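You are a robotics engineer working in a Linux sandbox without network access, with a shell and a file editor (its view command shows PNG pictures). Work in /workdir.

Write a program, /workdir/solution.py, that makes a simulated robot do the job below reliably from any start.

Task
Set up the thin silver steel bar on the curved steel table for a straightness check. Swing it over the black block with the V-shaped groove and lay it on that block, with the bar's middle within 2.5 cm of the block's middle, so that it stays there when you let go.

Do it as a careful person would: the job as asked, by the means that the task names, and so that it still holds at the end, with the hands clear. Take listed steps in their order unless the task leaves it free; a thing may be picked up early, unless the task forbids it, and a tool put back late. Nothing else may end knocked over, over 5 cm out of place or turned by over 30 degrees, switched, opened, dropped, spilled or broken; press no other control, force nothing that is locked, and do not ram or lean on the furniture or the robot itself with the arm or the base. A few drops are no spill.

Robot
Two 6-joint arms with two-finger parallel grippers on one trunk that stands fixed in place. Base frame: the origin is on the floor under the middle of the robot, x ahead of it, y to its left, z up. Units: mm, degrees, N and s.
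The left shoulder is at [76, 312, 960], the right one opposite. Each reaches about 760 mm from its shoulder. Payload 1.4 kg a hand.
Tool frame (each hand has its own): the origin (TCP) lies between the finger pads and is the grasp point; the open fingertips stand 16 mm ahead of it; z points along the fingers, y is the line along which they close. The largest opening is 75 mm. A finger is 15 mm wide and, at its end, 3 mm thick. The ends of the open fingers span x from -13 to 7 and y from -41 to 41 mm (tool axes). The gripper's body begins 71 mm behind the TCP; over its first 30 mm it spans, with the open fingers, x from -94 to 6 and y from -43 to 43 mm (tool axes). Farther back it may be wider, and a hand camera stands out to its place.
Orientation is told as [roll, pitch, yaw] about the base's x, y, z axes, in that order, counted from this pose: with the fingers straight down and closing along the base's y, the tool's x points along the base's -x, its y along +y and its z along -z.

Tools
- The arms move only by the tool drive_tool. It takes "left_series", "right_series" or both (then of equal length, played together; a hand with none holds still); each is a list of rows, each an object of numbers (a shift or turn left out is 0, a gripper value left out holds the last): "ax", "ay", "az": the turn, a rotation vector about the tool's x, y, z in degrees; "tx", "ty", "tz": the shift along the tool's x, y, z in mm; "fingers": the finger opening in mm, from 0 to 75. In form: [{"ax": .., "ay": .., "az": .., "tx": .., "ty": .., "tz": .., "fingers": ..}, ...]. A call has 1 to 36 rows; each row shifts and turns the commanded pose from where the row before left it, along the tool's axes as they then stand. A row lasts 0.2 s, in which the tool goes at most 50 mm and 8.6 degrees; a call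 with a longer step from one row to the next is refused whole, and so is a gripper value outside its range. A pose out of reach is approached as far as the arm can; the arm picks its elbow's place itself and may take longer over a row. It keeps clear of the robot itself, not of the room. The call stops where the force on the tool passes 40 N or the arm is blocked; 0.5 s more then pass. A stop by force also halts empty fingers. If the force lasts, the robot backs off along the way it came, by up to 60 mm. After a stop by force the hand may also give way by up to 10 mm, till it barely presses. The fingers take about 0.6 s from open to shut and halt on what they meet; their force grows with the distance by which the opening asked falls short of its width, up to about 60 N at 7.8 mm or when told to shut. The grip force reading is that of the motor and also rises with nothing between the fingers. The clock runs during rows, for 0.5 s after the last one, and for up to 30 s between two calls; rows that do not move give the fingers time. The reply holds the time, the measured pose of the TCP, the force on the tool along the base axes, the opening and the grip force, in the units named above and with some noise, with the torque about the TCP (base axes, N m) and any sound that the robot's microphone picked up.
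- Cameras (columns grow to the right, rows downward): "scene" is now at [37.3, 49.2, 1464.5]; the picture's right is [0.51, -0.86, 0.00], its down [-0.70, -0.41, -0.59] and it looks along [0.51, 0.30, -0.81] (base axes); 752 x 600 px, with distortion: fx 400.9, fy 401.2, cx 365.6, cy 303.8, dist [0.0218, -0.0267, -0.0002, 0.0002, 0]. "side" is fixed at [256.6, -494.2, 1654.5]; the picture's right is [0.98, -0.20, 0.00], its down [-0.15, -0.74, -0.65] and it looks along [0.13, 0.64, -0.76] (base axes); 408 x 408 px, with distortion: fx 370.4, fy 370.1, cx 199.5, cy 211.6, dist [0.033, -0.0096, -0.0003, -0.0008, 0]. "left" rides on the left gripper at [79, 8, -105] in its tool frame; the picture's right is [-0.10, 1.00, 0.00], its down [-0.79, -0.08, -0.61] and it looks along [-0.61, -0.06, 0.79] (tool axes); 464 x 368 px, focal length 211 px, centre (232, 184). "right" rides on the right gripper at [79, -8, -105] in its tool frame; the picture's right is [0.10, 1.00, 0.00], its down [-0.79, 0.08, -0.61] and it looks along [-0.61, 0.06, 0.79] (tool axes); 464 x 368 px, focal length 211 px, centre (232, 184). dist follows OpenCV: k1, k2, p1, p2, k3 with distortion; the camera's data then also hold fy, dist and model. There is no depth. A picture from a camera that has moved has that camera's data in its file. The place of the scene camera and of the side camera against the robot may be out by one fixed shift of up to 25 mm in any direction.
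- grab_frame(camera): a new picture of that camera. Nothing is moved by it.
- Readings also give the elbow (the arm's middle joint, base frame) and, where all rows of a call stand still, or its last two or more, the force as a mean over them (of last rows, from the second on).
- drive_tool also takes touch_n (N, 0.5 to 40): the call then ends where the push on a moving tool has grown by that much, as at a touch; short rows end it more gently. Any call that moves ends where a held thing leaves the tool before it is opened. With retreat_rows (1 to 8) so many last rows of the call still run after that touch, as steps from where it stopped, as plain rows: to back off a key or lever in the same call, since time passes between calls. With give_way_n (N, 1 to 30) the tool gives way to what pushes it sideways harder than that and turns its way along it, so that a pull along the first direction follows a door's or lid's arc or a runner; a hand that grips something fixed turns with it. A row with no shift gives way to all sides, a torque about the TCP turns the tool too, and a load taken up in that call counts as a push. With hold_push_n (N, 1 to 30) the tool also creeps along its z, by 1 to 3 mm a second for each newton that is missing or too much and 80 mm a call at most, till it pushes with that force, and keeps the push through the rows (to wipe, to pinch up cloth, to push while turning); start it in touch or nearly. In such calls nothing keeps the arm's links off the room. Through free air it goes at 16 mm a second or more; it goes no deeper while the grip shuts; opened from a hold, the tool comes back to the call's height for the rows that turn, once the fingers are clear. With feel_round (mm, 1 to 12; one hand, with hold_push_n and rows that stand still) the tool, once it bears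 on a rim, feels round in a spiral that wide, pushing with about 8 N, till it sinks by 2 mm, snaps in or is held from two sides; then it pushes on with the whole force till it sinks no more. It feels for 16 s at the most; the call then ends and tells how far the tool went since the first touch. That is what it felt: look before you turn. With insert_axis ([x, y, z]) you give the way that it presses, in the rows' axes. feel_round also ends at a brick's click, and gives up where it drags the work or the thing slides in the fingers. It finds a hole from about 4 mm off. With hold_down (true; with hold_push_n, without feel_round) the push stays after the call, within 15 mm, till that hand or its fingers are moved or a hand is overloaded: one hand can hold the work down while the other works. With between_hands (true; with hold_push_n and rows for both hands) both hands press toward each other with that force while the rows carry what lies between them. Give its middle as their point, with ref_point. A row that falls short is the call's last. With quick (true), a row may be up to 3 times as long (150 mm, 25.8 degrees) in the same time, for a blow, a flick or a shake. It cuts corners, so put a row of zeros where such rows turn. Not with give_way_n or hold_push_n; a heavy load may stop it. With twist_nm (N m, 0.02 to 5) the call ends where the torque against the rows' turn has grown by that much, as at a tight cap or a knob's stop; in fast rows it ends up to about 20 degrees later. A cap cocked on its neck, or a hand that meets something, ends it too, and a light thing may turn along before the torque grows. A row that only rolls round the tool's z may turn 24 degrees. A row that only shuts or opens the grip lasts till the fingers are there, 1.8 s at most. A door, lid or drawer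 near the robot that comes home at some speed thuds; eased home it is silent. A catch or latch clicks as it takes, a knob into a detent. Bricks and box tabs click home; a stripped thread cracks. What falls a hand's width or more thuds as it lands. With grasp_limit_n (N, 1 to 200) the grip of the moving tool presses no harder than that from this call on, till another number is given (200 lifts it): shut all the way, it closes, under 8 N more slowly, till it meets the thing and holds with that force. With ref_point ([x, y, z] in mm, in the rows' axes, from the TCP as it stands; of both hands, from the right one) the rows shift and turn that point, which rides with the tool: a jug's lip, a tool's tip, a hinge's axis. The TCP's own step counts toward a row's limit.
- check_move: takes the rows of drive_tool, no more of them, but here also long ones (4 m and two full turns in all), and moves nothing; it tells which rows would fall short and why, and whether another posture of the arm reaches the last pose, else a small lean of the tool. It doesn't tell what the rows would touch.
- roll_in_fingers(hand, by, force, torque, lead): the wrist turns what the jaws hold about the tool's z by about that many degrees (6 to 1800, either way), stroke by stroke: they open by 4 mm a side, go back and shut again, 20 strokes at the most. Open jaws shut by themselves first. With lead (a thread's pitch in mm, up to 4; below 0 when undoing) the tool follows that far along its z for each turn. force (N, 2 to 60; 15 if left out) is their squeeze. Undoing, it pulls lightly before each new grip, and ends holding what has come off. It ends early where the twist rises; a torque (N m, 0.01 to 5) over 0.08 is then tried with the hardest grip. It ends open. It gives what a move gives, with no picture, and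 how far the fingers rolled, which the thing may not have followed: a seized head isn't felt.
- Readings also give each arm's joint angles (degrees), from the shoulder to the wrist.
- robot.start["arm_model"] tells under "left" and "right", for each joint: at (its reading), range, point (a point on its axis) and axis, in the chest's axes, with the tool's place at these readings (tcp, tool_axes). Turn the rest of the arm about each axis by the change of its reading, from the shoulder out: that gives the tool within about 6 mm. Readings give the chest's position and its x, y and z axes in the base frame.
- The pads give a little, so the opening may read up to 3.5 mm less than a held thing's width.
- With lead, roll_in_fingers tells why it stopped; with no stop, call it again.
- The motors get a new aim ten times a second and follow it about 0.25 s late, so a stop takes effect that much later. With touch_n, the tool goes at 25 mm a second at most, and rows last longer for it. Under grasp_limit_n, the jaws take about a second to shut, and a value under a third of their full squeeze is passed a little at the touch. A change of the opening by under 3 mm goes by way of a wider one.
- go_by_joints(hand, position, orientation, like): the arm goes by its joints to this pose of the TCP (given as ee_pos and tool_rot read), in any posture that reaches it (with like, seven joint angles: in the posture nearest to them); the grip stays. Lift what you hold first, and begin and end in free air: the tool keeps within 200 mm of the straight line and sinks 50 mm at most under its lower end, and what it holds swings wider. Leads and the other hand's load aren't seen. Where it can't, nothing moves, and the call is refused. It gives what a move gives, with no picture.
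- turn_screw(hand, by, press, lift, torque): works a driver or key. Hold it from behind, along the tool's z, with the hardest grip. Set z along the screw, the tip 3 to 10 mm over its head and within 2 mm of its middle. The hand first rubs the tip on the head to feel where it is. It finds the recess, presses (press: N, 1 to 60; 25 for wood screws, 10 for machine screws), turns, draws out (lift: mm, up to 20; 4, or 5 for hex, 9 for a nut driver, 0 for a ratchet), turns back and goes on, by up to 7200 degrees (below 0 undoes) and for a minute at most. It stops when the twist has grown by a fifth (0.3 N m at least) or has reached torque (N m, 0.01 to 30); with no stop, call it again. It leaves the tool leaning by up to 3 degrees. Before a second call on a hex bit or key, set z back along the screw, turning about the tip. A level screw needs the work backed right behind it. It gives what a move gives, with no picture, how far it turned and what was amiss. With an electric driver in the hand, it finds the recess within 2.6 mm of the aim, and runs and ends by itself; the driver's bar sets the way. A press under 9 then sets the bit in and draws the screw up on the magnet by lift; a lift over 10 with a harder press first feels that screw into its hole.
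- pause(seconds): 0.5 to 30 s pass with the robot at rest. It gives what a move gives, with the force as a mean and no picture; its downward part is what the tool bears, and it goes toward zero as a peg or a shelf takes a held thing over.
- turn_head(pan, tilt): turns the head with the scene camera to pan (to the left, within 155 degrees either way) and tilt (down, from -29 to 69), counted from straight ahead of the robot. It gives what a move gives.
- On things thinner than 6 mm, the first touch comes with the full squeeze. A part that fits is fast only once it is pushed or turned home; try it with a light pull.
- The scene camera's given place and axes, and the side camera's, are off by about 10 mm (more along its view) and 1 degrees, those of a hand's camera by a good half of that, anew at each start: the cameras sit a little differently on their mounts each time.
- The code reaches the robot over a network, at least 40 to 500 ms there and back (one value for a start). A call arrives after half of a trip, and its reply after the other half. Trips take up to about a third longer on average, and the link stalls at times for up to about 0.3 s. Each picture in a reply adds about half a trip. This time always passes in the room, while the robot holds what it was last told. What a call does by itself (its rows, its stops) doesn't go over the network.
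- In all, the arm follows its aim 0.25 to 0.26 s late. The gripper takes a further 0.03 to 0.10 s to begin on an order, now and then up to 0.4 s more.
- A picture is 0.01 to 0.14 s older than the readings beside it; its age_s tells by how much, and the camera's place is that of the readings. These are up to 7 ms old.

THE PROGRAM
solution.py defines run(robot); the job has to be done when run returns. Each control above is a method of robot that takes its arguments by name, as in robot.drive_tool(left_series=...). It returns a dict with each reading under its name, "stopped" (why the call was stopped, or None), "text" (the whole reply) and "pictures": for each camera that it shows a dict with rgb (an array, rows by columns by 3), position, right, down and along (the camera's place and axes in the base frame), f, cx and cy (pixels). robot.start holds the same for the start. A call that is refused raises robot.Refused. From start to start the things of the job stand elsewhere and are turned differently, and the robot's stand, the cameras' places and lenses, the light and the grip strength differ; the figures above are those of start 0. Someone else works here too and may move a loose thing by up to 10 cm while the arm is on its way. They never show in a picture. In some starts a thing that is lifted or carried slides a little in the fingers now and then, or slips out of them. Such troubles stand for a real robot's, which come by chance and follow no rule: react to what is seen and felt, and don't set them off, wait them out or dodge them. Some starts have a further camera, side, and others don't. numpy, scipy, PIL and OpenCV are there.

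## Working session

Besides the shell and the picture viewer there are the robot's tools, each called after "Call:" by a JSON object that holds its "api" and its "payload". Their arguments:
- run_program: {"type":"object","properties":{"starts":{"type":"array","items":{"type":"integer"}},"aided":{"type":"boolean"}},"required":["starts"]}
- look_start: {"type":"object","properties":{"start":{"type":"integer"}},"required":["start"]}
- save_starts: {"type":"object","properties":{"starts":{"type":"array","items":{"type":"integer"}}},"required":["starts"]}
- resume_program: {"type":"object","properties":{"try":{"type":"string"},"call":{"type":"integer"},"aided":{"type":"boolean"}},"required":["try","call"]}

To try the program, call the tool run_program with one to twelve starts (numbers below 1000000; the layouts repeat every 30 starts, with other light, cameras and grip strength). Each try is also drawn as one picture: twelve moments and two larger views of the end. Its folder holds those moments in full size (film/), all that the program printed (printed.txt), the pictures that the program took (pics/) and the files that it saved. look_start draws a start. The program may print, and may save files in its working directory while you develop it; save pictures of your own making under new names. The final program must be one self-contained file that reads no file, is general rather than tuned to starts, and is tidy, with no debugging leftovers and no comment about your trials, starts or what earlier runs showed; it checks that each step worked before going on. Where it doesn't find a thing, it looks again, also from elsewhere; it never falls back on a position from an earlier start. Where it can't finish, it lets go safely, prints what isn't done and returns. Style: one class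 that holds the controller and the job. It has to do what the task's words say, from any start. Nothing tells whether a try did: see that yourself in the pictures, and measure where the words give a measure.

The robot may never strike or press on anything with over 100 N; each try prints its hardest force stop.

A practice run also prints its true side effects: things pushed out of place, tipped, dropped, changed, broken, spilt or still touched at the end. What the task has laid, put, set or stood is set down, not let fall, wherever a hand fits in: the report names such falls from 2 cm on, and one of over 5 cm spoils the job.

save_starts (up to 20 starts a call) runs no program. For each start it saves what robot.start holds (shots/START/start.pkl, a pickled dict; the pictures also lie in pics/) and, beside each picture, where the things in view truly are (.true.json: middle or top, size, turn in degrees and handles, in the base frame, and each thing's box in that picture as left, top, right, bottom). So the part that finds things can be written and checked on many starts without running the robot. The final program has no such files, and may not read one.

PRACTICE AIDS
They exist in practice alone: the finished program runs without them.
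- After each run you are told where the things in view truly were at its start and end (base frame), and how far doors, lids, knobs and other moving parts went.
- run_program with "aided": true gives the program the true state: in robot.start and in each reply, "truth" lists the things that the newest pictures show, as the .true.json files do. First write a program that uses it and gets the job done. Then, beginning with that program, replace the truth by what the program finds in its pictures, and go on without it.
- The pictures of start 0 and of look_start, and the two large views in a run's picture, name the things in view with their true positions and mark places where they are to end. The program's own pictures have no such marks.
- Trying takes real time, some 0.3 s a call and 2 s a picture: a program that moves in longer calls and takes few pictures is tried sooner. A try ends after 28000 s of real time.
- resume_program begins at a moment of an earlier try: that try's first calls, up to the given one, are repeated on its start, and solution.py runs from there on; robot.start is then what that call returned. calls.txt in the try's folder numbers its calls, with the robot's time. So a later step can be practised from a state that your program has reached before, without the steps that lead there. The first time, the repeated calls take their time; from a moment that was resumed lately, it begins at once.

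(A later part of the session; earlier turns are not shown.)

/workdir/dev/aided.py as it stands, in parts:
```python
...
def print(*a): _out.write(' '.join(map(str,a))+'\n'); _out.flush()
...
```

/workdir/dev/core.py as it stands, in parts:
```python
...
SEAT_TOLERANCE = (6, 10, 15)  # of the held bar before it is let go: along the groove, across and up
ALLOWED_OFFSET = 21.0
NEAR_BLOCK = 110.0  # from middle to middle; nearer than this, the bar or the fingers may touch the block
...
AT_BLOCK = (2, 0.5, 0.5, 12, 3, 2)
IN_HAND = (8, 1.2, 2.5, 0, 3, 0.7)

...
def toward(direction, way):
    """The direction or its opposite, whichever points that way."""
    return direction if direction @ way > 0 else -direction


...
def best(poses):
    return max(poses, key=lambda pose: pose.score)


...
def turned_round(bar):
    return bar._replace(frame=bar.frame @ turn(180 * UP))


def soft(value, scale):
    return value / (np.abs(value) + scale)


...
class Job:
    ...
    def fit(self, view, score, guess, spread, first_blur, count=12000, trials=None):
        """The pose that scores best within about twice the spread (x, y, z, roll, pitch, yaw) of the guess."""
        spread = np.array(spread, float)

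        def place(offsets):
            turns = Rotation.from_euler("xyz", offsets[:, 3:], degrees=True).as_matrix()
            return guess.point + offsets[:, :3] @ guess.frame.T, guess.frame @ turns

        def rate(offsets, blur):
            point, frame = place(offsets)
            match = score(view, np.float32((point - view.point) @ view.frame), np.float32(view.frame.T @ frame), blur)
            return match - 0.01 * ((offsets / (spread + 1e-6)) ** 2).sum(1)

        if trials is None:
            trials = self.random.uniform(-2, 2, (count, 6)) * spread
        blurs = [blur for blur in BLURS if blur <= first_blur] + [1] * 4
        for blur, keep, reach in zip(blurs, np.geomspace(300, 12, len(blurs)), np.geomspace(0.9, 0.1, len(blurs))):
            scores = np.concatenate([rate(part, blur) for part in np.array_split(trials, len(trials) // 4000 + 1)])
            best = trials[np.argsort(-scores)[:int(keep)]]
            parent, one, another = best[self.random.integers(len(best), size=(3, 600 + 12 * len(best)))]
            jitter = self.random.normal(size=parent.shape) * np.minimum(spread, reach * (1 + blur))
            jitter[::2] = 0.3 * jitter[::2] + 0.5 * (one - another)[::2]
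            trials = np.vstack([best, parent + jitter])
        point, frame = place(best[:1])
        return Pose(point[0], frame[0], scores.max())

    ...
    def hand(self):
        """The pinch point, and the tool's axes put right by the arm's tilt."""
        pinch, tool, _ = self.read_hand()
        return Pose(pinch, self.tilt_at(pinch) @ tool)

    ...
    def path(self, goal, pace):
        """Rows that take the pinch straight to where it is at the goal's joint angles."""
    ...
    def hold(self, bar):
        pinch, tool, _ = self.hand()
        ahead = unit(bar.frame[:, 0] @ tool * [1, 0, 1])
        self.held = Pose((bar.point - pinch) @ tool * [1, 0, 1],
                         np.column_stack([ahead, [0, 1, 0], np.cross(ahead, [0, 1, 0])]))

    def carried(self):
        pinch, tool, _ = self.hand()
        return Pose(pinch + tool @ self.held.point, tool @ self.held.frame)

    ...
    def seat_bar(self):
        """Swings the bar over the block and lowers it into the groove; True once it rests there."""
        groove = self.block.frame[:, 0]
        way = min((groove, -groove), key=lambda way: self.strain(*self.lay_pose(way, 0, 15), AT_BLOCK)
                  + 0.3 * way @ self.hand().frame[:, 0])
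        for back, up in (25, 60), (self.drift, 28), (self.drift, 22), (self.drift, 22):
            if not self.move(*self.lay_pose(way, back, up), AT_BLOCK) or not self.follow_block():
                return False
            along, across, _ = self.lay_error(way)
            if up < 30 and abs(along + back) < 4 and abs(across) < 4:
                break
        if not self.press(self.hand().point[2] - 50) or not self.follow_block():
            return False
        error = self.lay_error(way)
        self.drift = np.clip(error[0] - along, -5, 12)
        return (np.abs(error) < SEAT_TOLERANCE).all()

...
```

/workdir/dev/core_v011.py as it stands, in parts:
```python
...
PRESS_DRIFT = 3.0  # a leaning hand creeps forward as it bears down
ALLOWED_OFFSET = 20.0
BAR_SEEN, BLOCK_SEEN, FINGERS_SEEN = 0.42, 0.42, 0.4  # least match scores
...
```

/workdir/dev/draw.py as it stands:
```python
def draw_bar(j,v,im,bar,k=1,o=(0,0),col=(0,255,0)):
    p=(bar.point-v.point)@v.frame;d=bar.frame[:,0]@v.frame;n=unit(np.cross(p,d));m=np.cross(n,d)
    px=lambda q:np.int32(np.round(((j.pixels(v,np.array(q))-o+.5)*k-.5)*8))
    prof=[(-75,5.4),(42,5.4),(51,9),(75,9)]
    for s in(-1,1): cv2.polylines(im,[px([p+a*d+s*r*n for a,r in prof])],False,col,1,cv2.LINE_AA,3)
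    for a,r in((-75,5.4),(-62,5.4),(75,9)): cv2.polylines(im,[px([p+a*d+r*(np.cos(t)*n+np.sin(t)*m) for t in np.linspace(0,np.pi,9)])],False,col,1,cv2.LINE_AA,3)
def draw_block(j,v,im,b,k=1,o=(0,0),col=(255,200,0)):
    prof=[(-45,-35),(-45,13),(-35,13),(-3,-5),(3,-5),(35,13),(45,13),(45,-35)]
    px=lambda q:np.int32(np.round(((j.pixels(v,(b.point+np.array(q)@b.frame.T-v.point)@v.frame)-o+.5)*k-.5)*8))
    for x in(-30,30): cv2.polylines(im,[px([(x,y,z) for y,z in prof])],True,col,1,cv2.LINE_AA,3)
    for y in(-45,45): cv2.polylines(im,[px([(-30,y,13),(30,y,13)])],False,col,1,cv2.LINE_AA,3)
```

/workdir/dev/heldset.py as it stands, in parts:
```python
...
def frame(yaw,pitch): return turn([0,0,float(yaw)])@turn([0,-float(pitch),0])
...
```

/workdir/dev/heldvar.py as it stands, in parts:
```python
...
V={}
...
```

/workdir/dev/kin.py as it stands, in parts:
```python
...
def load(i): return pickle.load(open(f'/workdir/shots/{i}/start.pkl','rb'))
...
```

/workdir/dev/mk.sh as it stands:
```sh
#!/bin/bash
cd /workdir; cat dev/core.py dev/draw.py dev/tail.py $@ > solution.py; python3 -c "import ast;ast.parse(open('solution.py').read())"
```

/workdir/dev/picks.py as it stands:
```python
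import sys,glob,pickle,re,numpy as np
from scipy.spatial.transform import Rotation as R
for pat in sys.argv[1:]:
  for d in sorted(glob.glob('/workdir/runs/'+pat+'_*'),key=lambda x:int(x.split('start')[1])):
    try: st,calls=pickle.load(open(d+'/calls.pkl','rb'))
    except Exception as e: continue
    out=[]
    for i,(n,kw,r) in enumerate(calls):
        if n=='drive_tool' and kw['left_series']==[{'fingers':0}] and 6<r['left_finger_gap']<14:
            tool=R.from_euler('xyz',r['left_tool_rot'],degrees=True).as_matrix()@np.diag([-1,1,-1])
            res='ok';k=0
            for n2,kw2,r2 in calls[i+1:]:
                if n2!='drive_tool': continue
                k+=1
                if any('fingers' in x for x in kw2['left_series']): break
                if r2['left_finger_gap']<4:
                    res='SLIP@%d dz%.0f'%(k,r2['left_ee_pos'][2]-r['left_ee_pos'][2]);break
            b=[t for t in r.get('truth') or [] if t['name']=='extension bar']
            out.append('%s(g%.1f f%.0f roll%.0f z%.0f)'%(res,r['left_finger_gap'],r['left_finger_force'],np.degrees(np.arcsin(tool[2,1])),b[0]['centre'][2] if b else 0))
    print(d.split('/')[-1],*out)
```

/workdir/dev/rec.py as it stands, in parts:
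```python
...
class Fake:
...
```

```bash
cd /workdir; cat > dev/t24.py <<'EOF'
import sys; sys.path.insert(0,'/workdir/dev')
from rec import *
from kin import load
S=pickle.load(open('/tmp/held.pkl','rb'))
j=Job(Fake(load(0)));rows=[]
for i,s in enumerate(S):
    j.arm_tilt=s['tilt'];j.camera_shift=s['shift']+1e-6;j.reading=s['views'][0]['reading']
    p=s['prior'];j.hold(p if p.frame[:,0]@s['views'][0]['tbar'].frame[:,0]>0 else turned_round(p));h0=j.held
    e=[];o=[]
    for v in s['views'][2:5]:
        j.reading=v['reading']
        if v['block'] and v['block'].score>.4:
            a=v['tbar'].frame[:,0];fw=toward(a,-j.hand().frame[:,0])
            e.append((v['tbar'].point-v['tblock'])@fw-(j.carried().point-v['block'].point)@fw)
            o.append((v['old'].point-j.carried().point)@fw)
    if e:
        lean=np.degrees(np.arcsin(abs(h0.frame[2,0])))
        print(s['d'],'socket','far' if a@fw>0 else 'near','lean %.0f'%lean,'shift',s['shift'],'tilt',s['tilt'],'true-anchor %.1f'%np.median(e),'fit-anchor %.1f'%np.median(o))
        rows.append([np.median(e),np.median(o),lean,*s['shift'],s['tilt'][1],a@fw>0])
R=np.array(rows,float);ok=abs(R[:,0]-np.median(R[:,0]))<15;R=R[ok]
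print(ok.sum(),len(ok),R[:,:2].mean(0).round(1).tolist(),R[:,:2].std(0).round(1).tolist())
for k in (0,1):
    X=np.c_[np.ones(len(R)),R[:,2]-25,R[:,3:]];c=np.linalg.lstsq(X,R[:,k],rcond=None)[0];print(c.round(2).tolist(),(R[:,k]-X@c).std())
EOF
python3 dev/t24.py
```

```text
007_start32 socket far lean 33 shift [-1. -5.  8.] tilt [-2.  1.  0.] true-anchor -4.4 fit-anchor -4.2
007_start33 socket far lean 33 shift [-5.  2.  9.] tilt [-1.  1.  0.] true-anchor -5.0 fit-anchor -7.9
007_start34 socket far lean 28 shift [-5. -3.  9.] tilt [-3.  2.  0.] true-anchor -5.6 fit-anchor -6.5
007_start35 socket far lean 37 shift [-3. -4.  2.] tilt [2. 0. 0.] true-anchor -0.4 fit-anchor 0.5
007_start36 socket far lean 25 shift [ 6. -0.  6.] tilt [-3.  0.  0.] true-anchor -1.8 fit-anchor -0.8
007_start37 socket far lean 24 shift [-11.  -3.   4.] tilt [-1.  0.  0.] true-anchor -30.7 fit-anchor -4.2
007_start37 socket near lean 4 shift [-11.  -3.   4.] tilt [-1.  0.  0.] true-anchor -43.5 fit-anchor -6.1
007_start37 socket near lean 42 shift [-11.  -3.   4.] tilt [-1.  0.  0.] true-anchor -27.5 fit-anchor -1.4
007_start37 socket near lean 42 shift [-11.  -3.   4.] tilt [-1.  0.  0.] true-anchor -55.0 fit-anchor 0.6
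007_start37 socket near lean 33 shift [-11.  -3.   4.] tilt [-1.  0.  0.] true-anchor -46.4 fit-anchor -21.4
007_start38 socket far lean 24 shift [ 4.  1. -4.] tilt [5. 2. 0.] true-anchor -2.5 fit-anchor -2.0
007_start39 socket far lean 24 shift [0. 3. 2.] tilt [2. 3. 0.] true-anchor -3.9 fit-anchor -4.6
007_start39 socket far lean 23 shift [0. 3. 2.] tilt [2. 3. 0.] true-anchor -4.0 fit-anchor -3.4
007_start39 socket far lean 25 shift [0. 3. 2.] tilt [2. 3. 0.] true-anchor -7.1 fit-anchor -3.8
007_start39 socket far lean 28 shift [0. 3. 2.] tilt [2. 3. 0.] true-anchor -3.8 fit-anchor -13.7
007_start40 socket far lean 24 shift [ 1. -4.  1.] tilt [4. 2. 0.] true-anchor -2.5 fit-anchor -0.5
007_start41 socket far lean 38 shift [-4.  1.  3.] tilt [-1. -4.  0.] true-anchor -10.4 fit-anchor -10.2
007_start42 socket far lean 33 shift [-14.  -2.   8.] tilt [-2. -2.  0.] true-anchor -10.1 fit-anchor -8.5
007_start43 socket far lean 24 shift [-8.  1.  1.] tilt [1. 3. 0.] true-anchor -21.5 fit-anchor -8.8
008_start37 socket far lean 30 shift [-10.  -3.   4.] tilt [-1.  1.  0.] true-anchor -4.1 fit-anchor -4.4
008_start39 socket far lean 23 shift [-0.  3.  2.] tilt [2. 3. 0.] true-anchor 1.8 fit-anchor -3.4
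008_start43 socket far lean 24 shift [-8.  0.  1.] tilt [-0.  3.  0.] true-anchor -0.8 fit-anchor -1.6
008_start44 socket far lean 29 shift [10. -2.  1.] tilt [-1.  8.  0.] true-anchor 2.9 fit-anchor -4.2
008_start45 socket far lean 30 shift [-1.  3. -5.] tilt [0. 1. 0.] true-anchor -1.3 fit-anchor -1.8
008_start46 socket far lean 24 shift [ -5. -11.   4.] tilt [4. 1. 0.] true-anchor 2.6 fit-anchor 0.3
008_start47 socket far lean 24 shift [ 2. -2.  5.] tilt [2. 3. 0.] true-anchor -9.4 fit-anchor -10.6
008_start48 socket far lean 24 shift [-4. -1. -4.] tilt [-2.  1.  0.] true-anchor 6.2 fit-anchor 3.3
008_start49 socket far lean 24 shift [-5.  0.  7.] tilt [-1.  3.  0.] true-anchor -6.3 fit-anchor -5.1
008_start60 socket far lean 24 shift [-2.  1.  4.] tilt [-1.  1.  0.] true-anchor -2.9 fit-anchor -2.8
008_start61 socket far lean 37 shift [-7. -0.  1.] tilt [ 2. -3.  0.] true-anchor -4.0 fit-anchor -6.0
008_start62 socket far lean 33 shift [-1.  1. -4.] tilt [-2.  0.  0.] true-anchor -8.0 fit-anchor -7.7
009_start63 socket far lean 33 shift [-4. -4.  8.] tilt [0. 0. 0.] true-anchor 3.4 fit-anchor 2.6
009_start64 socket far lean 29 shift [ 3. -2. -4.] tilt [-3.  3.  0.] true-anchor 11.1 fit-anchor -5.3
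009_start64 socket far lean 22 shift [ 3. -2. -4.] tilt [-3.  3.  0.] true-anchor 5.0 fit-anchor -5.2
009_start65 socket far lean 53 shift [-3. -4. -4.] tilt [2. 0. 0.] true-anchor -5.5 fit-anchor 6.6
009_start66 socket far lean 39 shift [-1.  5.  5.] tilt [-3.  0.  0.] true-anchor -0.4 fit-anchor 0.6
009_start67 socket far lean 16 shift [-3.  0. -2.] tilt [-0.  1.  0.] true-anchor -0.6 fit-anchor -0.8
009_start69 socket far lean 30 shift [-2. -0. 11.] tilt [ 2. -1.  0.] true-anchor 5.2 fit-anchor 1.2
009_start70 socket far lean 34 shift [ 0. -2. -1.] tilt [0. 2. 0.] true-anchor 12.8 fit-anchor 11.3
009_start71 socket far lean 37 shift [-9. -0. 13.] tilt [ 1. -3.  0.] true-anchor -20.4 fit-anchor -20.6
009_start72 socket far lean 42 shift [ 6. -5.  5.] tilt [-2. -2.  0.] true-anchor -1.3 fit-anchor -1.1
010_start64 socket far lean 28 shift [ 3. -2. -5.] tilt [-3.  3.  0.] true-anchor 20.8 fit-anchor -7.8
010_start73 socket far lean 41 shift [-4.  2.  8.] tilt [-0.  1.  0.] true-anchor 2.0 fit-anchor 2.8
010_start73 socket far lean 43 shift [-4.  2.  8.] tilt [-0.  1.  0.] true-anchor 4.5 fit-anchor -11.9
010_start75 socket far lean 23 shift [-7. -1.  9.] tilt [-4.  4.  0.] true-anchor -4.0 fit-anchor -3.0
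010_start77 socket far lean 44 shift [-0. -2.  2.] tilt [1. 2. 0.] true-anchor -3.6 fit-anchor 4.8
010_start77 socket far lean 46 shift [-0. -2.  2.] tilt [1. 2. 0.] true-anchor -2.1 fit-anchor -3.6
010_start77 socket far lean 46 shift [-0. -2.  2.] tilt [1. 2. 0.] true-anchor -0.2 fit-anchor -2.4
010_start77 socket far lean 44 shift [-0. -2.  2.] tilt [1. 2. 0.] true-anchor 1.5 fit-anchor -1.2
010_start77 socket far lean 42 shift [-0. -2.  2.] tilt [1. 2. 0.] true-anchor 4.3 fit-anchor 4.1
010_start77 socket far lean 40 shift [-0. -2.  2.] tilt [1. 2. 0.] true-anchor 1.1 fit-anchor -8.8
010_start79 socket far lean 18 shift [-1. -1.  5.] tilt [-0.  2.  0.] true-anchor 3.6 fit-anchor 2.4
010_start90 socket far lean 24 shift [-1. -3. -3.] tilt [-2. -0.  0.] true-anchor -1.8 fit-anchor -3.2
011_start64 socket far lean 30 shift [ 3. -2. -4.] tilt [-2.  3.  0.] true-anchor -7.5 fit-anchor -6.7
011_start68 socket near lean 27 shift [ 1. -2. 10.] tilt [4. 1. 0.] true-anchor 0.1 fit-anchor -0.4
011_start71 socket far lean 23 shift [-9. -0. 12.] tilt [ 0. -3.  0.] true-anchor 4.4 fit-anchor 1.4
011_start76 socket far lean 27 shift [-5. -3. 13.] tilt [ 2. -2.  0.] true-anchor 1.5 fit-anchor 1.5
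011_start77 socket far lean 24 shift [-0. -3.  2.] tilt [1. 2. 0.] true-anchor 1.4 fit-anchor -0.8
011_start78 socket far lean 24 shift [15.  3. -6.] tilt [-1.  2.  0.] true-anchor -6.5 fit-anchor -9.8
011_start79 socket far lean 23 shift [-2. -1.  5.] tilt [-1.  2.  0.] true-anchor -0.3 fit-anchor -4.8
011_start91 socket far lean 37 shift [-4.  3.  9.] tilt [ 1. -2.  0.] true-anchor -1.4 fit-anchor -11.2
012_start100 socket far lean 23 shift [3. 3. 8.] tilt [4. 3. 0.] true-anchor -1.9 fit-anchor -0.2
012_start101 socket far lean 29 shift [ 2.  0. -7.] tilt [-0. -4.  0.] true-anchor -3.5 fit-anchor -4.6
012_start102 socket far lean 24 shift [-10.   5.   6.] tilt [-2. -2.  0.] true-anchor -5.9 fit-anchor -9.0
012_start91 socket far lean 37 shift [-4.  3.  9.] tilt [ 1. -2.  0.] true-anchor 1.5 fit-anchor -16.1
012_start92 socket far lean 32 shift [-4.  2.  5.] tilt [-2.  1.  0.] true-anchor -3.7 fit-anchor -6.6
012_start93 socket far lean 29 shift [-8.  4. 12.] tilt [ 0. -0.  0.] true-anchor 3.7 fit-anchor 4.1
012_start94 socket far lean 28 shift [ 2. -4. -1.] tilt [-3.  2.  0.] true-anchor -4.0 fit-anchor -5.6
012_start95 socket far lean 37 shift [-2. -0.  3.] tilt [ 2. -1.  0.] true-anchor -10.5 fit-anchor -6.5
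012_start96 socket far lean 25 shift [-7.  3. -7.] tilt [-4. -1.  0.] true-anchor -3.7 fit-anchor -3.7
012_start97 socket far lean 25 shift [-0.  5. -1.] tilt [-1.  0.  0.] true-anchor 1.0 fit-anchor 0.5
012_start98 socket far lean 23 shift [-5. -7. 17.] tilt [4. 0. 0.] true-anchor -9.8 fit-anchor -8.8
012_start99 socket far lean 24 shift [-13.   1.   6.] tilt [2. 2. 0.] true-anchor -3.1 fit-anchor -5.9
013_start103 socket far lean 24 shift [ 2. -5. -9.] tilt [1. 4. 0.] true-anchor -8.1 fit-anchor -20.3
013_start104 socket far lean 29 shift [ 3. -2. -3.] tilt [-1.  8.  0.] true-anchor -3.3 fit-anchor -5.3
013_start105 socket far lean 30 shift [ 2. -2. -3.] tilt [-4.  2.  0.] true-anchor -0.4 fit-anchor -1.5
013_start106 socket far lean 24 shift [-2.  1.  7.] tilt [2. 1. 0.] true-anchor -6.0 fit-anchor -7.0
013_start107 socket far lean 22 shift [1. 6. 5.] tilt [1. 2. 0.] true-anchor -7.1 fit-anchor -7.5
013_start108 socket far lean 23 shift [ 2.  4. -8.] tilt [-2.  1.  0.] true-anchor -6.6 fit-anchor -7.6
013_start109 socket far lean 24 shift [-4.  6. 11.] tilt [-0.  3.  0.] true-anchor -5.6 fit-anchor -6.7
013_start121 socket far lean 39 shift [-0. -8.  3.] tilt [-0. -4.  0.] true-anchor 2.4 fit-anchor 1.1
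013_start122 socket far lean 31 shift [ 4.  3. -4.] tilt [-2.  1.  0.] true-anchor 2.4 fit-anchor 1.4
013_start125 socket far lean 37 shift [ 3.  2. -5.] tilt [ 1. -1.  0.] true-anchor 3.8 fit-anchor 5.1
013_start91 socket far lean 37 shift [-4.  3.  9.] tilt [ 1. -3.  0.] true-anchor 4.7 fit-anchor 5.2
013_start94 socket far lean 27 shift [ 2. -4. -2.] tilt [-3.  2.  0.] true-anchor -4.9 fit-anchor -5.1
76 85 [-1.8, -3.6] [4.5, 5.1]
[-0.85, 0.05, 0.12, -0.06, 0.07, -0.03, -1.28] 4.394759941425674
[-0.9, 0.08, 0.04, -0.16, 0.03, -0.23, -2.93] 4.923105155970767
```

```bash
cd /workdir; cat > dev/heldvar_extra.py <<'EOF'
old="ends += face_seen * (face[:, 0, 1] > 1) * (rim - 1.5 * (soft(shade(face).std(1), 0.1) + dull))"
def neutral(x): return [(old,"ends += face_seen * np.where(face[:, 0, 1] > 1, rim - 1.5 * (soft(shade(face).std(1), 0.1) + dull), %s)"%x)]
S8=(8,1.2,2.5,0,3,.7);S6=(6,1.2,2.5,0,3,.7);S5=(5,1.2,2.5,0,3,.7)
V['now']=([],1,S8);V['s6']=([],1,S6);V['s5']=([],1,S5)
V['n4']=(neutral(-0.4),1,S8);V['n4s6']=(neutral(-0.4),1,S6);V['n8s6']=(neutral(-0.8),1,S6)
EOF
(python3 dev/heldvar.py now s6 s5 > /tmp/h1.txt 2>&1 &) ; time python3 dev/heldvar.py n4 n4s6 n8s6 > /tmp/h2.txt 2>&1; sleep 5; cat /tmp/h1.txt /tmp/h2.txt
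```

```text
Still running in the background as job /tmp/bash_jobs.1000/6d81f5ec9ecd (pid 15606).
```

```bash
sleep 20; cat /tmp/h1.txt /tmp/h2.txt
```

```text
now mean 1.0 sd 2.1 n>5: 5/212 013/103.73[ 2.  1. 12. 12.] 
    HARD 007/42.17[2. 2. 1.] 009/64.32[11. -1. -1. -1.] 009/64.33[-2. -0.  0.] 009/65.34[ 2.  1. -0.] 009/71.39[-14. -10. -15. -10.] 010/79.51[3. 3. 2.]
s6 mean 0.9 sd 1.8 n>5: 2/212 008/44.22[6. 4. 3. 4.] 
    HARD 007/42.17[ 2.  2. -1.] 009/64.32[11. -0. -1. -0.] 009/64.33[-2.  3.  1.] 009/65.34[ 2.  0. -9.] 009/71.39[-14. -10. -16. -19.] 010/79.51[3. 3. 2.]
s5 mean 0.9 sd 1.8 n>5: 3/212 009/72.40[ 6. -1. -2.] 
    HARD 007/42.17[-5.  2. -1.] 009/64.32[11.  1. -0.  1.] 009/64.33[-2.  3.  2.] 009/65.34[-4. -7. -9.] 009/71.39[-15. -10. -15. -19.] 010/79.51[3. 3. 2.]
n4 mean 0.9 sd 1.8 n>5: 3/212  
    HARD 007/42.17[2. 2. 0.] 009/64.32[11. -1. -1. -1.] 009/64.33[-2. -0. -0.] 009/65.34[ 2.  1. -0.] 009/71.39[-14. -10. -15. -10.] 010/79.51[3. 3. 2.]
n4s6 mean 0.9 sd 1.8 n>5: 2/212 008/44.22[6. 4. 3. 4.] 
    HARD 007/42.17[ 2.  2. -1.] 009/64.32[11. -0. -1. -0.] 009/64.33[-2.  3.  1.] 009/65.34[ 2.  0. -9.] 009/71.39[-14. -10. -15. -19.] 010/79.51[3. 3. 2.]
n8s6 mean 0.9 sd 1.8 n>5: 2/212 008/44.22[6. 4. 3. 4.] 
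    HARD 007/42.17[-12.  -9. -12.] 009/64.32[11. -0. -1. -0.] 009/64.33[-2.  3.  1.] 009/65.34[ 2.  0. -9.] 009/71.39[-15. -10. -15. -19.] 010/79.51[8. 8. 8.]
```

```bash
cd /workdir; grep -E "follow_block True|press (True|False)|seat_bar" runs/013_start125/trace.txt; python3 dev/lays.py 013; cat dev/lays.py
```

```text
      < press True [631 315 956][7 0 5]
    > seat_bar
      < follow_block True held [-7 -0 10] pitch 37 gap 9.8 err [-25 -4 58]
      < follow_block True held [-9 -0 10] pitch 34 gap 9.8 err [-2 -1 30]
      < press True [604 102 988][7 -2 3]
      < follow_block True held [-11 -0 14] pitch 33 gap 9.8 err [12 -1 7]
    < seat_bar False 
    > seat_bar
      < follow_block True held [-9 -0 15] pitch 36 gap 9.8 err [-26 1 63]
      < follow_block True held [-9 -0 9] pitch 34 gap 9.8 err [-17 3 44]
      < follow_block True held [-10 -0 14] pitch 35 gap 9.8 err [-6 0 18]
      < follow_block True held [-9 -0 15] pitch 35 gap 9.8 err [-11 0 15]
      < press True [585 106 987][6 -1 4]
      < follow_block True held [-10 -0 15] pitch 35 gap 9.8 err [-8 -1 3]
    < seat_bar False 
    > seat_bar
      < follow_block True held [-9 -0 14] pitch 35 gap 9.8 err [-24 -0 55]
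      < follow_block True held [-10 -0 14] pitch 34 gap 9.8 err [1 -1 30]
      < press True [601 105 988][9 -4 6]
      < follow_block True held [-10 -0 13] pitch 34 gap 9.8 err [7 0 6]
    < seat_bar False 
    > seat_bar
      < follow_block True held [-9 -0 9] pitch 34 gap 9.8 err [-28 1 57]
      < follow_block True held [-9 -0 9] pitch 34 gap 9.8 err [-6 1 34]
      < press True [598 104 988][7 -2 4]
      < follow_block True held [-9 -0 8] pitch 34 gap 9.8 err [-1 0 10]
    < seat_bar True 
013_start91   lean to socket +38 roll  -6 | before along -10 side  -1 z 988 dyaw  -1 tilt  5 | after along  -10 z 983
013_start94   lean to socket +31 roll -15 | before along -13 side  -3 z 989 dyaw  +0 tilt 15 | after along  -13 z 983
013_start103  lean to socket +26 roll  -8 | before along  +4 side  +1 z 989 dyaw  -1 tilt 21 | after along   +4 z 983
013_start104  lean to socket +37 roll  -2 | before along  -7 side  -0 z 989 dyaw  +0 tilt  8 | after along   -6 z 983
013_start105  lean to socket +31 roll  +5 | before along  -4 side  +1 z 988 dyaw  +0 tilt 17 | after along   -4 z 983
013_start106  lean to socket +27 roll +13 | before along  -9 side  +3 z 988 dyaw  -1 tilt 14 | after along   -9 z 983
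013_start107  lean to socket +25 roll -11 | before along -11 side  -5 z 990 dyaw  -1 tilt  3 | after along  -10 z 982
013_start108  lean to socket +26 roll  +0 | before along -12 side  -2 z 990 dyaw  +0 tilt  2 | after along  -12 z 983
013_start109  lean to socket +28 roll  +0 | before along  -7 side  +0 z 988 dyaw  +0 tilt  4 | after along   -7 z 983
013_start121  lean to socket +40 roll  -8 | before along  -6 side  -1 z 989 dyaw  +0 tilt  9 | after along   -4 z 983
013_start122  lean to socket +34 roll -13 | before along  -9 side  -3 z 988 dyaw  -1 tilt  4 | after along   -9 z 983
013_start125  lean to socket +40 roll  -9 | before along  -9 side  +1 z 985 dyaw  -1 tilt 88 | after along   -8 z 981
socket ahead 12 before mean -7.7 sd 4.2 -12.9959797395396 3.5473361419339478
import sys,glob,pickle,re,numpy as np
rows=[]
for pat in sys.argv[1:]:
  for d in sorted(glob.glob('/workdir/runs/'+pat+'_*'),key=lambda x:int(x.split('start')[1])):
    try: st,calls=pickle.load(open(d+'/calls.pkl','rb'))
    except Exception as e: continue
    T={t['name']:t for t in st.get('truth',[])}; hist=[]; last=st
    for n,kw,r in calls:
        for t in r.get('truth') or []: T[t['name']]=t
        if n!='grab_frame': last=r
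        hist.append((n,kw,dict(T),last))
    for i,(n,kw,T,r) in enumerate(hist):
        if n=='drive_tool' and kw['left_series']==[{'fingers':26}] and i>2 and hist[i-1][0]=='grab_frame' and 6<hist[i-1][3]['left_finger_gap']<14:
            b0=hist[i-1][2].get('extension bar');k=T.get('vee block'); b1=hist[min(i+4,len(hist)-1)][2].get('extension bar')
            if not b0 or not k: continue
            y=np.radians(b0['yaw']+180);s=np.array([np.cos(y),np.sin(y),0]);c=np.array(k['centre'])
            if np.linalg.norm((b0['centre']-c)[:2])>50: continue
            from scipy.spatial.transform import Rotation as R
            tool=R.from_euler('xyz',hist[i-1][3]['left_tool_rot'],degrees=True).as_matrix()@np.diag([-1,1,-1])
            lean=np.degrees(np.arcsin(tool[:,2]@s)); roll=np.degrees(np.arcsin(tool[2,1]))
            a0=(b0['centre']-c)@s; a1=(b1['centre']-c)@s; side=(b0['centre']-c)@np.cross([0,0,1],s)
            dy=(b0['yaw']-k['yaw']-90+90)%180-90
            print(d.split('/')[-1].ljust(13),'lean to socket %+3.0f roll %+3.0f | before along %+3.0f side %+3.0f z %.0f dyaw %+3.0f tilt %2d | after along %+4.0f z %.0f'%(lean,roll,a0,side,b0['centre'][2],dy,b0['tilt'],a1,b1['centre'][2]))
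            rows.append((lean,a0,a1))
r=np.array(rows)
for m,n in((r[:,0]>0,'socket ahead'),(r[:,0]<0,'socket behind')): print(n,m.sum(),'before mean %.1f sd %.1f'%(r[m,1].mean(),r[m,1].std()), r[m,1].min(),r[m,1].max())/workdir/dev/lays.py:26: RuntimeWarning: Mean of empty slice.
  for m,n in((r[:,0]>0,'socket ahead'),(r[:,0]<0,'socket behind')): print(n,m.sum(),'before mean %.1f sd %.1f'%(r[m,1].mean(),r[m,1].std()), r[m,1].min(),r[m,1].max())
numpy/_core/_methods.py:144: RuntimeWarning: invalid value encountered in scalar divide
  ret = ret.dtype.type(ret / rcount)
numpy/_core/_methods.py:222: RuntimeWarning: Degrees of freedom <= 0 for slice
  ret = _var(a, axis=axis, dtype=dtype, out=out, ddof=ddof,
numpy/_core/_methods.py:180: RuntimeWarning: invalid value encountered in divide
  arrmean = um.true_divide(arrmean, div, out=arrmean,
numpy/_core/_methods.py:214: RuntimeWarning: invalid value encountered in scalar divide
  ret = ret.dtype.type(ret / rcount)
Traceback (most recent call last):
  File "/workdir/dev/lays.py", line 26, in <module>
    for m,n in((r[:,0]>0,'socket ahead'),(r[:,0]<0,'socket behind')): print(n,m.sum(),'before mean %.1f sd %.1f'%(r[m,1].mean(),r[m,1].std()), r[m,1].min(),r[m,1].max())
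                                                                                                                                               ~~~~~~~~~~^^
ValueError: zero-size array to reduction operation minimum which has no identity
```

```bash
cd /workdir/dev; python3 - <<'EOF'
s=open('core.py').read()
def rep(a,b):
    global s
    assert s.count(a)==1,a; s=s.replace(a,b)
rep("""                ends += face_seen * (face[:, 0, 1] > 1) * (rim - 1.5 * (soft(shade(face).std(1), 0.1) + dull))
""","""                match = rim - 1.5 * (soft(shade(face).std(1), 0.1) + dull)
                ends += face_seen * np.where(face[:, 0, 1] > 1, match, -0.4)
""")
rep("IN_HAND = (8, 1.2","IN_HAND = (7, 1.2")
rep("ALLOWED_OFFSET = 21.0","ALLOWED_OFFSET = 20.0")
rep("self.drift = np.clip(error[0] - along, -5, 12)","self.drift = (self.drift + np.clip(error[0] - along, -10, 15)) / 2")
rep("""            best = trials[np.argsort(-scores)[:int(keep)]]
            parent, one, another = best[self.random.integers(len(best), size=(3, 600 + 12 * len(best)))]
""","""            kept = trials[np.argsort(-scores)[:int(keep)]]
            parent, one, another = kept[self.random.integers(len(kept), size=(3, 600 + 12 * len(kept)))]
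""")
rep("trials = np.vstack([best, parent + jitter])","trials = np.vstack([kept, parent + jitter])")
rep("point, frame = place(best[:1])","point, frame = place(kept[:1])")
open('core.py','w').write(s)
EOF
cd ..; dev/mk.sh; awk 'length>120' dev/core.py; python3 -m pyflakes dev/core.py 2>&1 | head
```

```text
python3.13: No module named pyflakes
```

Call:
{"api": "run_program", "payload": {"starts": [103,120,123,124,126,127,128,129,130,131,132,134], "aided": true}}

```text
start 103: the program ran to its end; ended at 102 s after 31 calls; force stops 0; side effects: none; picture: runs/014_start103/film.png
truly, at the start (base frame, mm): extension bar middle [569.0, 351.0, 954.0], turned 150.0 degrees; vee block middle [504.0, 176.0, 969.0], turned -43.0 degrees; marker pen middle [480.0, 87.0, 954.0], turned -180.0 degrees
truly, at the end (base frame, mm): extension bar middle [494.0, 169.0, 981.0], turned -134.0 degrees; vee block middle [504.0, 176.0, 969.0], turned -43.0 degrees; marker pen middle [480.0, 87.0, 954.0], turned -180.0 degrees
The bar lies on the block.

start 120: the program ran to its end; ended at 98 s after 31 calls; force stops 0; side effects: none; picture: runs/014_start120/film.png
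truly, at the start (base frame, mm): extension bar middle [564.0, 322.0, 954.0], turned 150.0 degrees; vee block middle [452.0, 206.0, 969.0], turned -72.0 degrees; marker pen middle [530.0, 40.0, 954.0], turned -180.0 degrees
truly, at the end (base frame, mm): extension bar middle [440.0, 204.0, 983.0], turned -163.0 degrees; vee block middle [452.0, 206.0, 969.0], turned -72.0 degrees; marker pen middle [530.0, 40.0, 954.0], turned -180.0 degrees
The bar lies on the block.

start 123: the program ran to its end; ended at 134 s after 47 calls; force stops 0; side effects: none; picture: runs/014_start123/film.png
truly, at the start (base frame, mm): extension bar middle [611.0, 315.0, 954.0], turned 150.0 degrees; vee block middle [470.0, 116.0, 969.0], turned -169.0 degrees; marker pen middle [530.0, -136.0, 954.0], turned -180.0 degrees
truly, at the end (base frame, mm): extension bar middle [469.0, 125.0, 983.0], turned 100.0 degrees; vee block middle [470.0, 116.0, 969.0], turned -169.0 degrees; marker pen middle [530.0, -136.0, 954.0], turned -180.0 degrees
The bar lies on the block.

start 124: the program ran to its end; ended at 127 s after 42 calls; force stops 0; side effects: none; picture: runs/014_start124/film.png
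truly, at the start (base frame, mm): extension bar middle [528.0, 184.0, 954.0], turned 150.0 degrees; vee block middle [535.0, 66.0, 969.0], turned 116.0 degrees; marker pen middle [480.0, -155.0, 954.0], turned -180.0 degrees
truly, at the end (base frame, mm): extension bar middle [524.0, 62.0, 983.0], turned -154.0 degrees; vee block middle [535.0, 66.0, 969.0], turned 117.0 degrees; marker pen middle [480.0, -155.0, 954.0], turned -180.0 degrees
The bar lies on the block.

start 126: the program ran to its end; ended at 110 s after 40 calls; force stops 0; side effects: none; picture: runs/014_start126/film.png
truly, at the start (base frame, mm): extension bar middle [568.0, 215.0, 954.0], turned 150.0 degrees; vee block middle [530.0, 94.0, 969.0], turned -94.0 degrees; marker pen middle [480.0, -160.0, 954.0], turned -180.0 degrees
truly, at the end (base frame, mm): extension bar middle [522.0, 92.0, 982.0], turned 178.0 degrees; vee block middle [530.0, 94.0, 969.0], turned -94.0 degrees; marker pen middle [480.0, -160.0, 954.0], turned -180.0 degrees
The bar lies on the block.

start 127: the program ran to its end; ended at 115 s after 32 calls; force stops 0; side effects: none; picture: runs/014_start127/film.png
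truly, at the start (base frame, mm): extension bar middle [427.0, 201.0, 954.0], turned 150.0 degrees; vee block middle [584.0, 155.0, 969.0], turned 174.0 degrees; marker pen middle [480.0, -65.0, 954.0], turned -180.0 degrees
truly, at the end (base frame, mm): extension bar middle [583.0, 167.0, 983.0], turned 84.0 degrees; vee block middle [584.0, 155.0, 969.0], turned 174.0 degrees; marker pen middle [480.0, -65.0, 954.0], turned -180.0 degrees
The bar lies on the block.

start 128: the program ran to its end; ended at 98 s after 30 calls; force stops 0; side effects: none; picture: runs/014_start128/film.png
truly, at the start (base frame, mm): extension bar middle [418.0, 404.0, 954.0], turned 150.0 degrees; vee block middle [529.0, 270.0, 969.0], turned -177.0 degrees; marker pen middle [480.0, 138.0, 954.0], turned -180.0 degrees
truly, at the end (base frame, mm): extension bar middle [529.0, 279.0, 983.0], turned 92.0 degrees; vee block middle [529.0, 270.0, 969.0], turned -177.0 degrees; marker pen middle [480.0, 138.0, 954.0], turned -180.0 degrees
The bar lies on the block.

start 129: the program ran to its end; ended at 174 s after 63 calls; force stops 0; side effects: none; picture: runs/014_start129/film.png
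truly, at the start (base frame, mm): extension bar middle [543.0, 336.0, 954.0], turned 150.0 degrees; vee block middle [422.0, 221.0, 969.0], turned 159.0 degrees; marker pen middle [516.0, -20.0, 954.0], turned -180.0 degrees
truly, at the end (base frame, mm): extension bar middle [417.0, 210.0, 980.0], turned -111.0 degrees; vee block middle [422.0, 221.0, 969.0], turned 159.0 degrees; marker pen middle [516.0, -20.0, 954.0], turned -180.0 degrees
The bar lies on the block.

start 130: the program ran to its end; ended at 91 s after 32 calls; force stops 0; side effects: none; picture: runs/014_start130/film.png
truly, at the start (base frame, mm): extension bar middle [417.0, 355.0, 954.0], turned 150.0 degrees; vee block middle [414.0, 228.0, 969.0], turned -2.0 degrees; marker pen middle [480.0, 97.0, 954.0], turned -180.0 degrees
truly, at the end (base frame, mm): extension bar middle [414.0, 237.0, 983.0], turned 89.0 degrees; vee block middle [414.0, 228.0, 969.0], turned -2.0 degrees; marker pen middle [480.0, 97.0, 954.0], turned -180.0 degrees
The bar lies on the block.

start 131: the program ran to its end; ended at 115 s after 42 calls; force stops 0; side effects: none; picture: runs/014_start131/film.png
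truly, at the start (base frame, mm): extension bar middle [565.0, 362.0, 954.0], turned 150.0 degrees; vee block middle [481.0, 182.0, 969.0], turned 72.0 degrees; marker pen middle [480.0, -93.0, 954.0], turned -180.0 degrees
truly, at the end (base frame, mm): extension bar middle [475.0, 185.0, 983.0], turned 163.0 degrees; vee block middle [481.0, 182.0, 969.0], turned 72.0 degrees; marker pen middle [480.0, -93.0, 954.0], turned -180.0 degrees
The bar lies on the block.

start 132: the program ran to its end; ended at 90 s after 33 calls; force stops 0; side effects: none; picture: runs/014_start132/film.png
truly, at the start (base frame, mm): extension bar middle [548.0, 313.0, 954.0], turned 150.0 degrees; vee block middle [464.0, 195.0, 969.0], turned 72.0 degrees; marker pen middle [480.0, 33.0, 954.0], turned -180.0 degrees
truly, at the end (base frame, mm): extension bar middle [458.0, 197.0, 983.0], turned 163.0 degrees; vee block middle [464.0, 195.0, 969.0], turned 72.0 degrees; marker pen middle [480.0, 33.0, 954.0], turned -180.0 degrees
The bar lies on the block.

start 134: the program ran to its end; ended at 108 s after 32 calls; force stops 0; side effects: none; picture: runs/014_start134/film.png
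truly, at the start (base frame, mm): extension bar middle [558.0, 382.0, 954.0], turned 150.0 degrees; vee block middle [570.0, 151.0, 969.0], turned 88.0 degrees; marker pen middle [425.0, -20.0, 954.0], turned -180.0 degrees
truly, at the end (base frame, mm): extension bar middle [565.0, 151.0, 983.0], turned 179.0 degrees; vee block middle [570.0, 151.0, 969.0], turned 88.0 degrees; marker pen middle [425.0, -20.0, 954.0], turned -180.0 degrees
The bar lies on the block.
```

```bash
cd /workdir; cp dev/core.py dev/core_v014.py; python3 dev/summ.py 014; python3 dev/lays.py 014 2>/dev/null; python3 dev/picks.py 014 2>&1 | tail -30
```

```text
014_start103 off -12 z981 plan25,-0.7,42 | ('[2 -5 -10]', '[0.4 4.5 0.0]') [-4 -3 32] [-5 -5 10] ('[10 0 -0]', '24')
014_start120 off -12 z983 plan25,0,42 | ('[14 -2 -9]', '[-1.9 0.9 0.0]') [-6 -1 31] [-3 -2 8] ('[10 -0 1]', '22')
014_start123 off -9 z983 plan34,-9.3,42 SLIP -seat_bar -lay plan25,-9.3,42 | ('[-6 2 6]', '[-0.4 0.1 0.0]') [-3 -3 36] [-0 1 7] ('[-3 0 5]', '24')
014_start124 off -12 z983 plan30,-3.3,42 -pick plan30,-3.3,42 | ('[-0 3 2]', '[-3.1 2.4 0.0]') [-3 -3 24] [-2 -3 7] ('[-5 0 4]', '27')
014_start126 off -8 z982 plan25,-4.8,42 -pick plan25,-4.8,42 | ('[-2 -0 -5]', '[-3.6 -0.1 0.0]') [-5 -3 23] [-2 -1 9] ('[-2 0 4]', '24')
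014_start127 off -12 z983 plan25,-2.7,42 | ('[0 2 -4]', '[1.2 1.9 0.0]') [-1 1 7] [-2 3 5] ('[1 0 6]', '24')
014_start128 off -9 z983 plan25,-3.1,42 | ('[-0 -1 -3]', '[2.7 -2.8 0.0]') [-4 4 29] [-3 5 11] ('[7 0 -0]', '25')
014_start129 off -12 z980 plan25,-3.9,42 -pick plan25,-3.9,42 SLIP -pick plan25,-3.9,42 -seat_bar | ('[-1 1 4]', '[1.2 -0.9 0.0]') [-5 -3 35] [-5 -7 12] ('[-1 -0 4]', '20')
014_start130 off -9 z983 plan25,-5.6,42 | ('[-3 0 -1]', '[-0.7 2.3 0.0]') [0 1 24] [-2 1 7] ('[-5 0 9]', '24')
014_start131 off -7 z983 plan30,-1.3,42 -pick plan25,-1.3,42 | ('[2 4 4]', '[-0.2 -4.7 0.0]') [0 -1 23] [2 -0 6] ('[10 0 -0]', '22')
014_start132 off -6 z983 plan25,-6.4,42 | ('[-3 -5 -5]', '[-1.5 -0.9 0.0]') [-2 0 25] [0 0 10] ('[-1 -0 4]', '22')
014_start134 off -5 z983 plan30,0,42 | ('[3 -2 -3]', '[-0.9 7.8 0.0]') [-7 -3 23] [2 1 8] ('[8 -0 2]', '29')
014_start103  lean to socket +29 roll  -9 | before along -13 side  -4 z 990 dyaw  -2 tilt 35 | after along  -12 z 981
014_start120  lean to socket +24 roll  +1 | before along -11 side  -2 z 989 dyaw  +1 tilt  2 | after along  -12 z 983
014_start123  lean to socket +23 roll  +7 | before along  -8 side  +0 z 988 dyaw  -1 tilt 17 | after along   -9 z 983
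014_start124  lean to socket +30 roll -11 | before along -12 side  -1 z 987 dyaw  -1 tilt 14 | after along  -12 z 983
014_start126  lean to socket +25 roll  -6 | before along  -9 side  -3 z 986 dyaw  +2 tilt 99 | after along   -8 z 982
014_start127  lean to socket +24 roll +24 | before along -11 side  +3 z 987 dyaw  +1 tilt 23 | after along  -12 z 983
014_start128  lean to socket +26 roll +16 | before along  -9 side  +6 z 990 dyaw  -3 tilt  6 | after along   -9 z 983
014_start129  lean to socket +20 roll -12 | before along -13 side  -5 z 989 dyaw  -2 tilt 106 | after along  -12 z 980
014_start130  lean to socket +24 roll  +8 | before along  -9 side  +1 z 988 dyaw  +0 tilt  8 | after along   -9 z 983
014_start131  lean to socket +19 roll  -0 | before along  -6 side  +0 z 988 dyaw  +1 tilt  3 | after along   -7 z 983
014_start132  lean to socket +22 roll  +2 | before along  -7 side  -0 z 988 dyaw  +1 tilt 18 | after along   -6 z 983
014_start134  lean to socket +37 roll  -3 | before along  -5 side  -0 z 988 dyaw  +1 tilt 13 | after along   -5 z 983
socket ahead 12 before mean -9.5 sd 2.4 -12.887067948334165 -4.999238475781956
014_start103 ok(g9.9 f60 roll3 z955)
014_start120 ok(g10.1 f60 roll3 z954)
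014_start123 SLIP@3 dz90(g10.2 f56 roll1 z955) ok(g10.0 f56 roll0 z954)
014_start124 ok(g10.0 f59 roll3 z954)
014_start126 ok(g10.2 f53 roll3 z952)
014_start127 ok(g10.0 f55 roll-0 z954)
014_start128 ok(g9.9 f52 roll-3 z955)
014_start129 SLIP@1 dz78(g10.1 f54 roll-1 z952) ok(g10.1 f54 roll-1 z952)
014_start130 ok(g10.2 f51 roll1 z954)
014_start131 ok(g10.0 f58 roll-3 z954)
014_start132 ok(g10.2 f51 roll-0 z954)
014_start134 ok(g10.1 f60 roll7 z955)
```

```bash
cd /workdir; cp dev/core.py solution.py; python3 - <<'EOF'
import ast,re
s=open('solution.py').read();t=ast.parse(s)
names=[n.id for n in ast.walk(t) if isinstance(n,ast.Name)]+[n.attr for n in ast.walk(t) if isinstance(n,ast.Attribute)]
for n in ast.walk(t):
    if isinstance(n,ast.FunctionDef) and n.name not in names and n.name not in('__init__','run'): print('unused',n.name)
for n in t.body:
    if isinstance(n,ast.Assign):
        for x in ast.walk(n.targets[0]):
            if isinstance(x,ast.Name) and names.count(x.id)<2: print('unused',x.id)
print(re.findall(r'truth|open\(|pickle|trial run|start \d+',s), max(map(len,s.split('\n'))))
EOF
```

```text
[] 119
```

Call:
{"api": "run_program", "payload": {"starts": [20,21,22,23,24,25,26,27,28,29], "aided": false}}

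```text
start 20: the program ran to its end; ended at 148 s after 35 calls; force stops 0; side effects: none; picture: runs/015_start20/film.png
truly, at the start (base frame, mm): extension bar middle [571.0, 254.0, 954.0], turned 150.0 degrees; vee block middle [610.0, 60.0, 969.0], turned -42.0 degrees; marker pen middle [530.0, -162.0, 954.0], turned -180.0 degrees
truly, at the end (base frame, mm): extension bar middle [606.0, 57.0, 982.0], turned -131.0 degrees; vee block middle [610.0, 60.0, 969.0], turned -42.0 degrees; marker pen middle [530.0, -162.0, 954.0], turned -180.0 degrees
The bar lies on the block.

start 21: the program ran to its end; ended at 94 s after 30 calls; force stops 0; side effects: none; picture: runs/015_start21/film.png
truly, at the start (base frame, mm): extension bar middle [462.0, 362.0, 954.0], turned 150.0 degrees; vee block middle [457.0, 161.0, 969.0], turned 121.0 degrees; marker pen middle [480.0, -90.0, 954.0], turned -180.0 degrees
truly, at the end (base frame, mm): extension bar middle [446.0, 154.0, 983.0], turned -151.0 degrees; vee block middle [457.0, 161.0, 969.0], turned 121.0 degrees; marker pen middle [480.0, -90.0, 954.0], turned -180.0 degrees
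The bar lies on the block.

start 22: the program ran to its end; ended at 88 s after 30 calls; force stops 0; side effects: none; picture: runs/015_start22/film.png
truly, at the start (base frame, mm): extension bar middle [443.0, 338.0, 954.0], turned 150.0 degrees; vee block middle [550.0, 213.0, 969.0], turned -106.0 degrees; marker pen middle [480.0, 87.0, 954.0], turned -180.0 degrees
truly, at the end (base frame, mm): extension bar middle [544.0, 216.0, 983.0], turned 164.0 degrees; vee block middle [550.0, 213.0, 969.0], turned -106.0 degrees; marker pen middle [480.0, 87.0, 954.0], turned -180.0 degrees
The bar lies on the block.

start 23: the program ran to its end; ended at 135 s after 39 calls; force stops 0; side effects: none; picture: runs/015_start23/film.png
truly, at the start (base frame, mm): extension bar middle [452.0, 351.0, 954.0], turned 150.0 degrees; vee block middle [533.0, 54.0, 969.0], turned -174.0 degrees; marker pen middle [438.0, -20.0, 954.0], turned -180.0 degrees
truly, at the end (base frame, mm): extension bar middle [531.0, 60.0, 981.0], turned 98.0 degrees; vee block middle [533.0, 54.0, 969.0], turned -174.0 degrees; marker pen middle [438.0, -20.0, 954.0], turned -180.0 degrees
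The bar lies on the block.

start 24: the program ran to its end; ended at 121 s after 40 calls; force stops 0; side effects: none; picture: runs/015_start24/film.png
truly, at the start (base frame, mm): extension bar middle [550.0, 368.0, 954.0], turned 150.0 degrees; vee block middle [522.0, 143.0, 969.0], turned 6.0 degrees; marker pen middle [530.0, -76.0, 954.0], turned -180.0 degrees
truly, at the end (base frame, mm): extension bar middle [521.0, 155.0, 983.0], turned 96.0 degrees; vee block middle [522.0, 143.0, 969.0], turned 6.0 degrees; marker pen middle [530.0, -76.0, 954.0], turned -180.0 degrees
The bar lies on the block.

start 25: the program ran to its end; ended at 97 s after 30 calls; force stops 0; side effects: none; picture: runs/015_start25/film.png
truly, at the start (base frame, mm): extension bar middle [441.0, 127.0, 954.0], turned 150.0 degrees; vee block middle [500.0, 2.0, 969.0], turned 180.0 degrees; marker pen middle [480.0, -158.0, 954.0], turned -180.0 degrees
truly, at the end (base frame, mm): extension bar middle [501.0, 12.0, 983.0], turned 89.0 degrees; vee block middle [500.0, 2.0, 969.0], turned 180.0 degrees; marker pen middle [480.0, -158.0, 954.0], turned -180.0 degrees
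The bar lies on the block.

start 26: the program ran to its end; ended at 110 s after 39 calls; force stops 0; side effects: none; picture: runs/015_start26/film.png
truly, at the start (base frame, mm): extension bar middle [438.0, 277.0, 954.0], turned 150.0 degrees; vee block middle [500.0, 147.0, 969.0], turned 68.0 degrees; marker pen middle [480.0, 21.0, 954.0], turned -180.0 degrees
truly, at the end (base frame, mm): extension bar middle [495.0, 151.0, 981.0], turned 156.0 degrees; vee block middle [500.0, 147.0, 969.0], turned 68.0 degrees; marker pen middle [480.0, 21.0, 954.0], turned -180.0 degrees
The bar lies on the block.

start 27: the program ran to its end; ended at 90 s after 30 calls; force stops 0; side effects: none; picture: runs/015_start27/film.png
truly, at the start (base frame, mm): extension bar middle [542.0, 314.0, 954.0], turned 150.0 degrees; vee block middle [500.0, 134.0, 969.0], turned 73.0 degrees; marker pen middle [480.0, -66.0, 954.0], turned -180.0 degrees
truly, at the end (base frame, mm): extension bar middle [495.0, 136.0, 983.0], turned 164.0 degrees; vee block middle [500.0, 134.0, 969.0], turned 73.0 degrees; marker pen middle [480.0, -66.0, 954.0], turned -180.0 degrees
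The bar lies on the block.

start 28: the program ran to its end; ended at 98 s after 31 calls; force stops 0; side effects: none; picture: runs/015_start28/film.png
truly, at the start (base frame, mm): extension bar middle [469.0, 470.0, 954.0], turned 150.0 degrees; vee block middle [432.0, 217.0, 969.0], turned 109.0 degrees; marker pen middle [480.0, 120.0, 954.0], turned -180.0 degrees
truly, at the end (base frame, mm): extension bar middle [420.0, 214.0, 983.0], turned -162.0 degrees; vee block middle [432.0, 217.0, 969.0], turned 109.0 degrees; marker pen middle [480.0, 120.0, 954.0], turned -180.0 degrees
The bar lies on the block.

start 29: the program ran to its end; ended at 113 s after 30 calls; force stops 0; side effects: none; picture: runs/015_start29/film.png
truly, at the start (base frame, mm): extension bar middle [405.0, 223.0, 954.0], turned 150.0 degrees; vee block middle [585.0, 69.0, 969.0], turned 22.0 degrees; marker pen middle [480.0, -104.0, 954.0], turned -180.0 degrees
truly, at the end (base frame, mm): extension bar middle [582.0, 77.0, 983.0], turned 111.0 degrees; vee block middle [585.0, 69.0, 969.0], turned 22.0 degrees; marker pen middle [480.0, -104.0, 954.0], turned -180.0 degrees
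The bar lies on the block.
```

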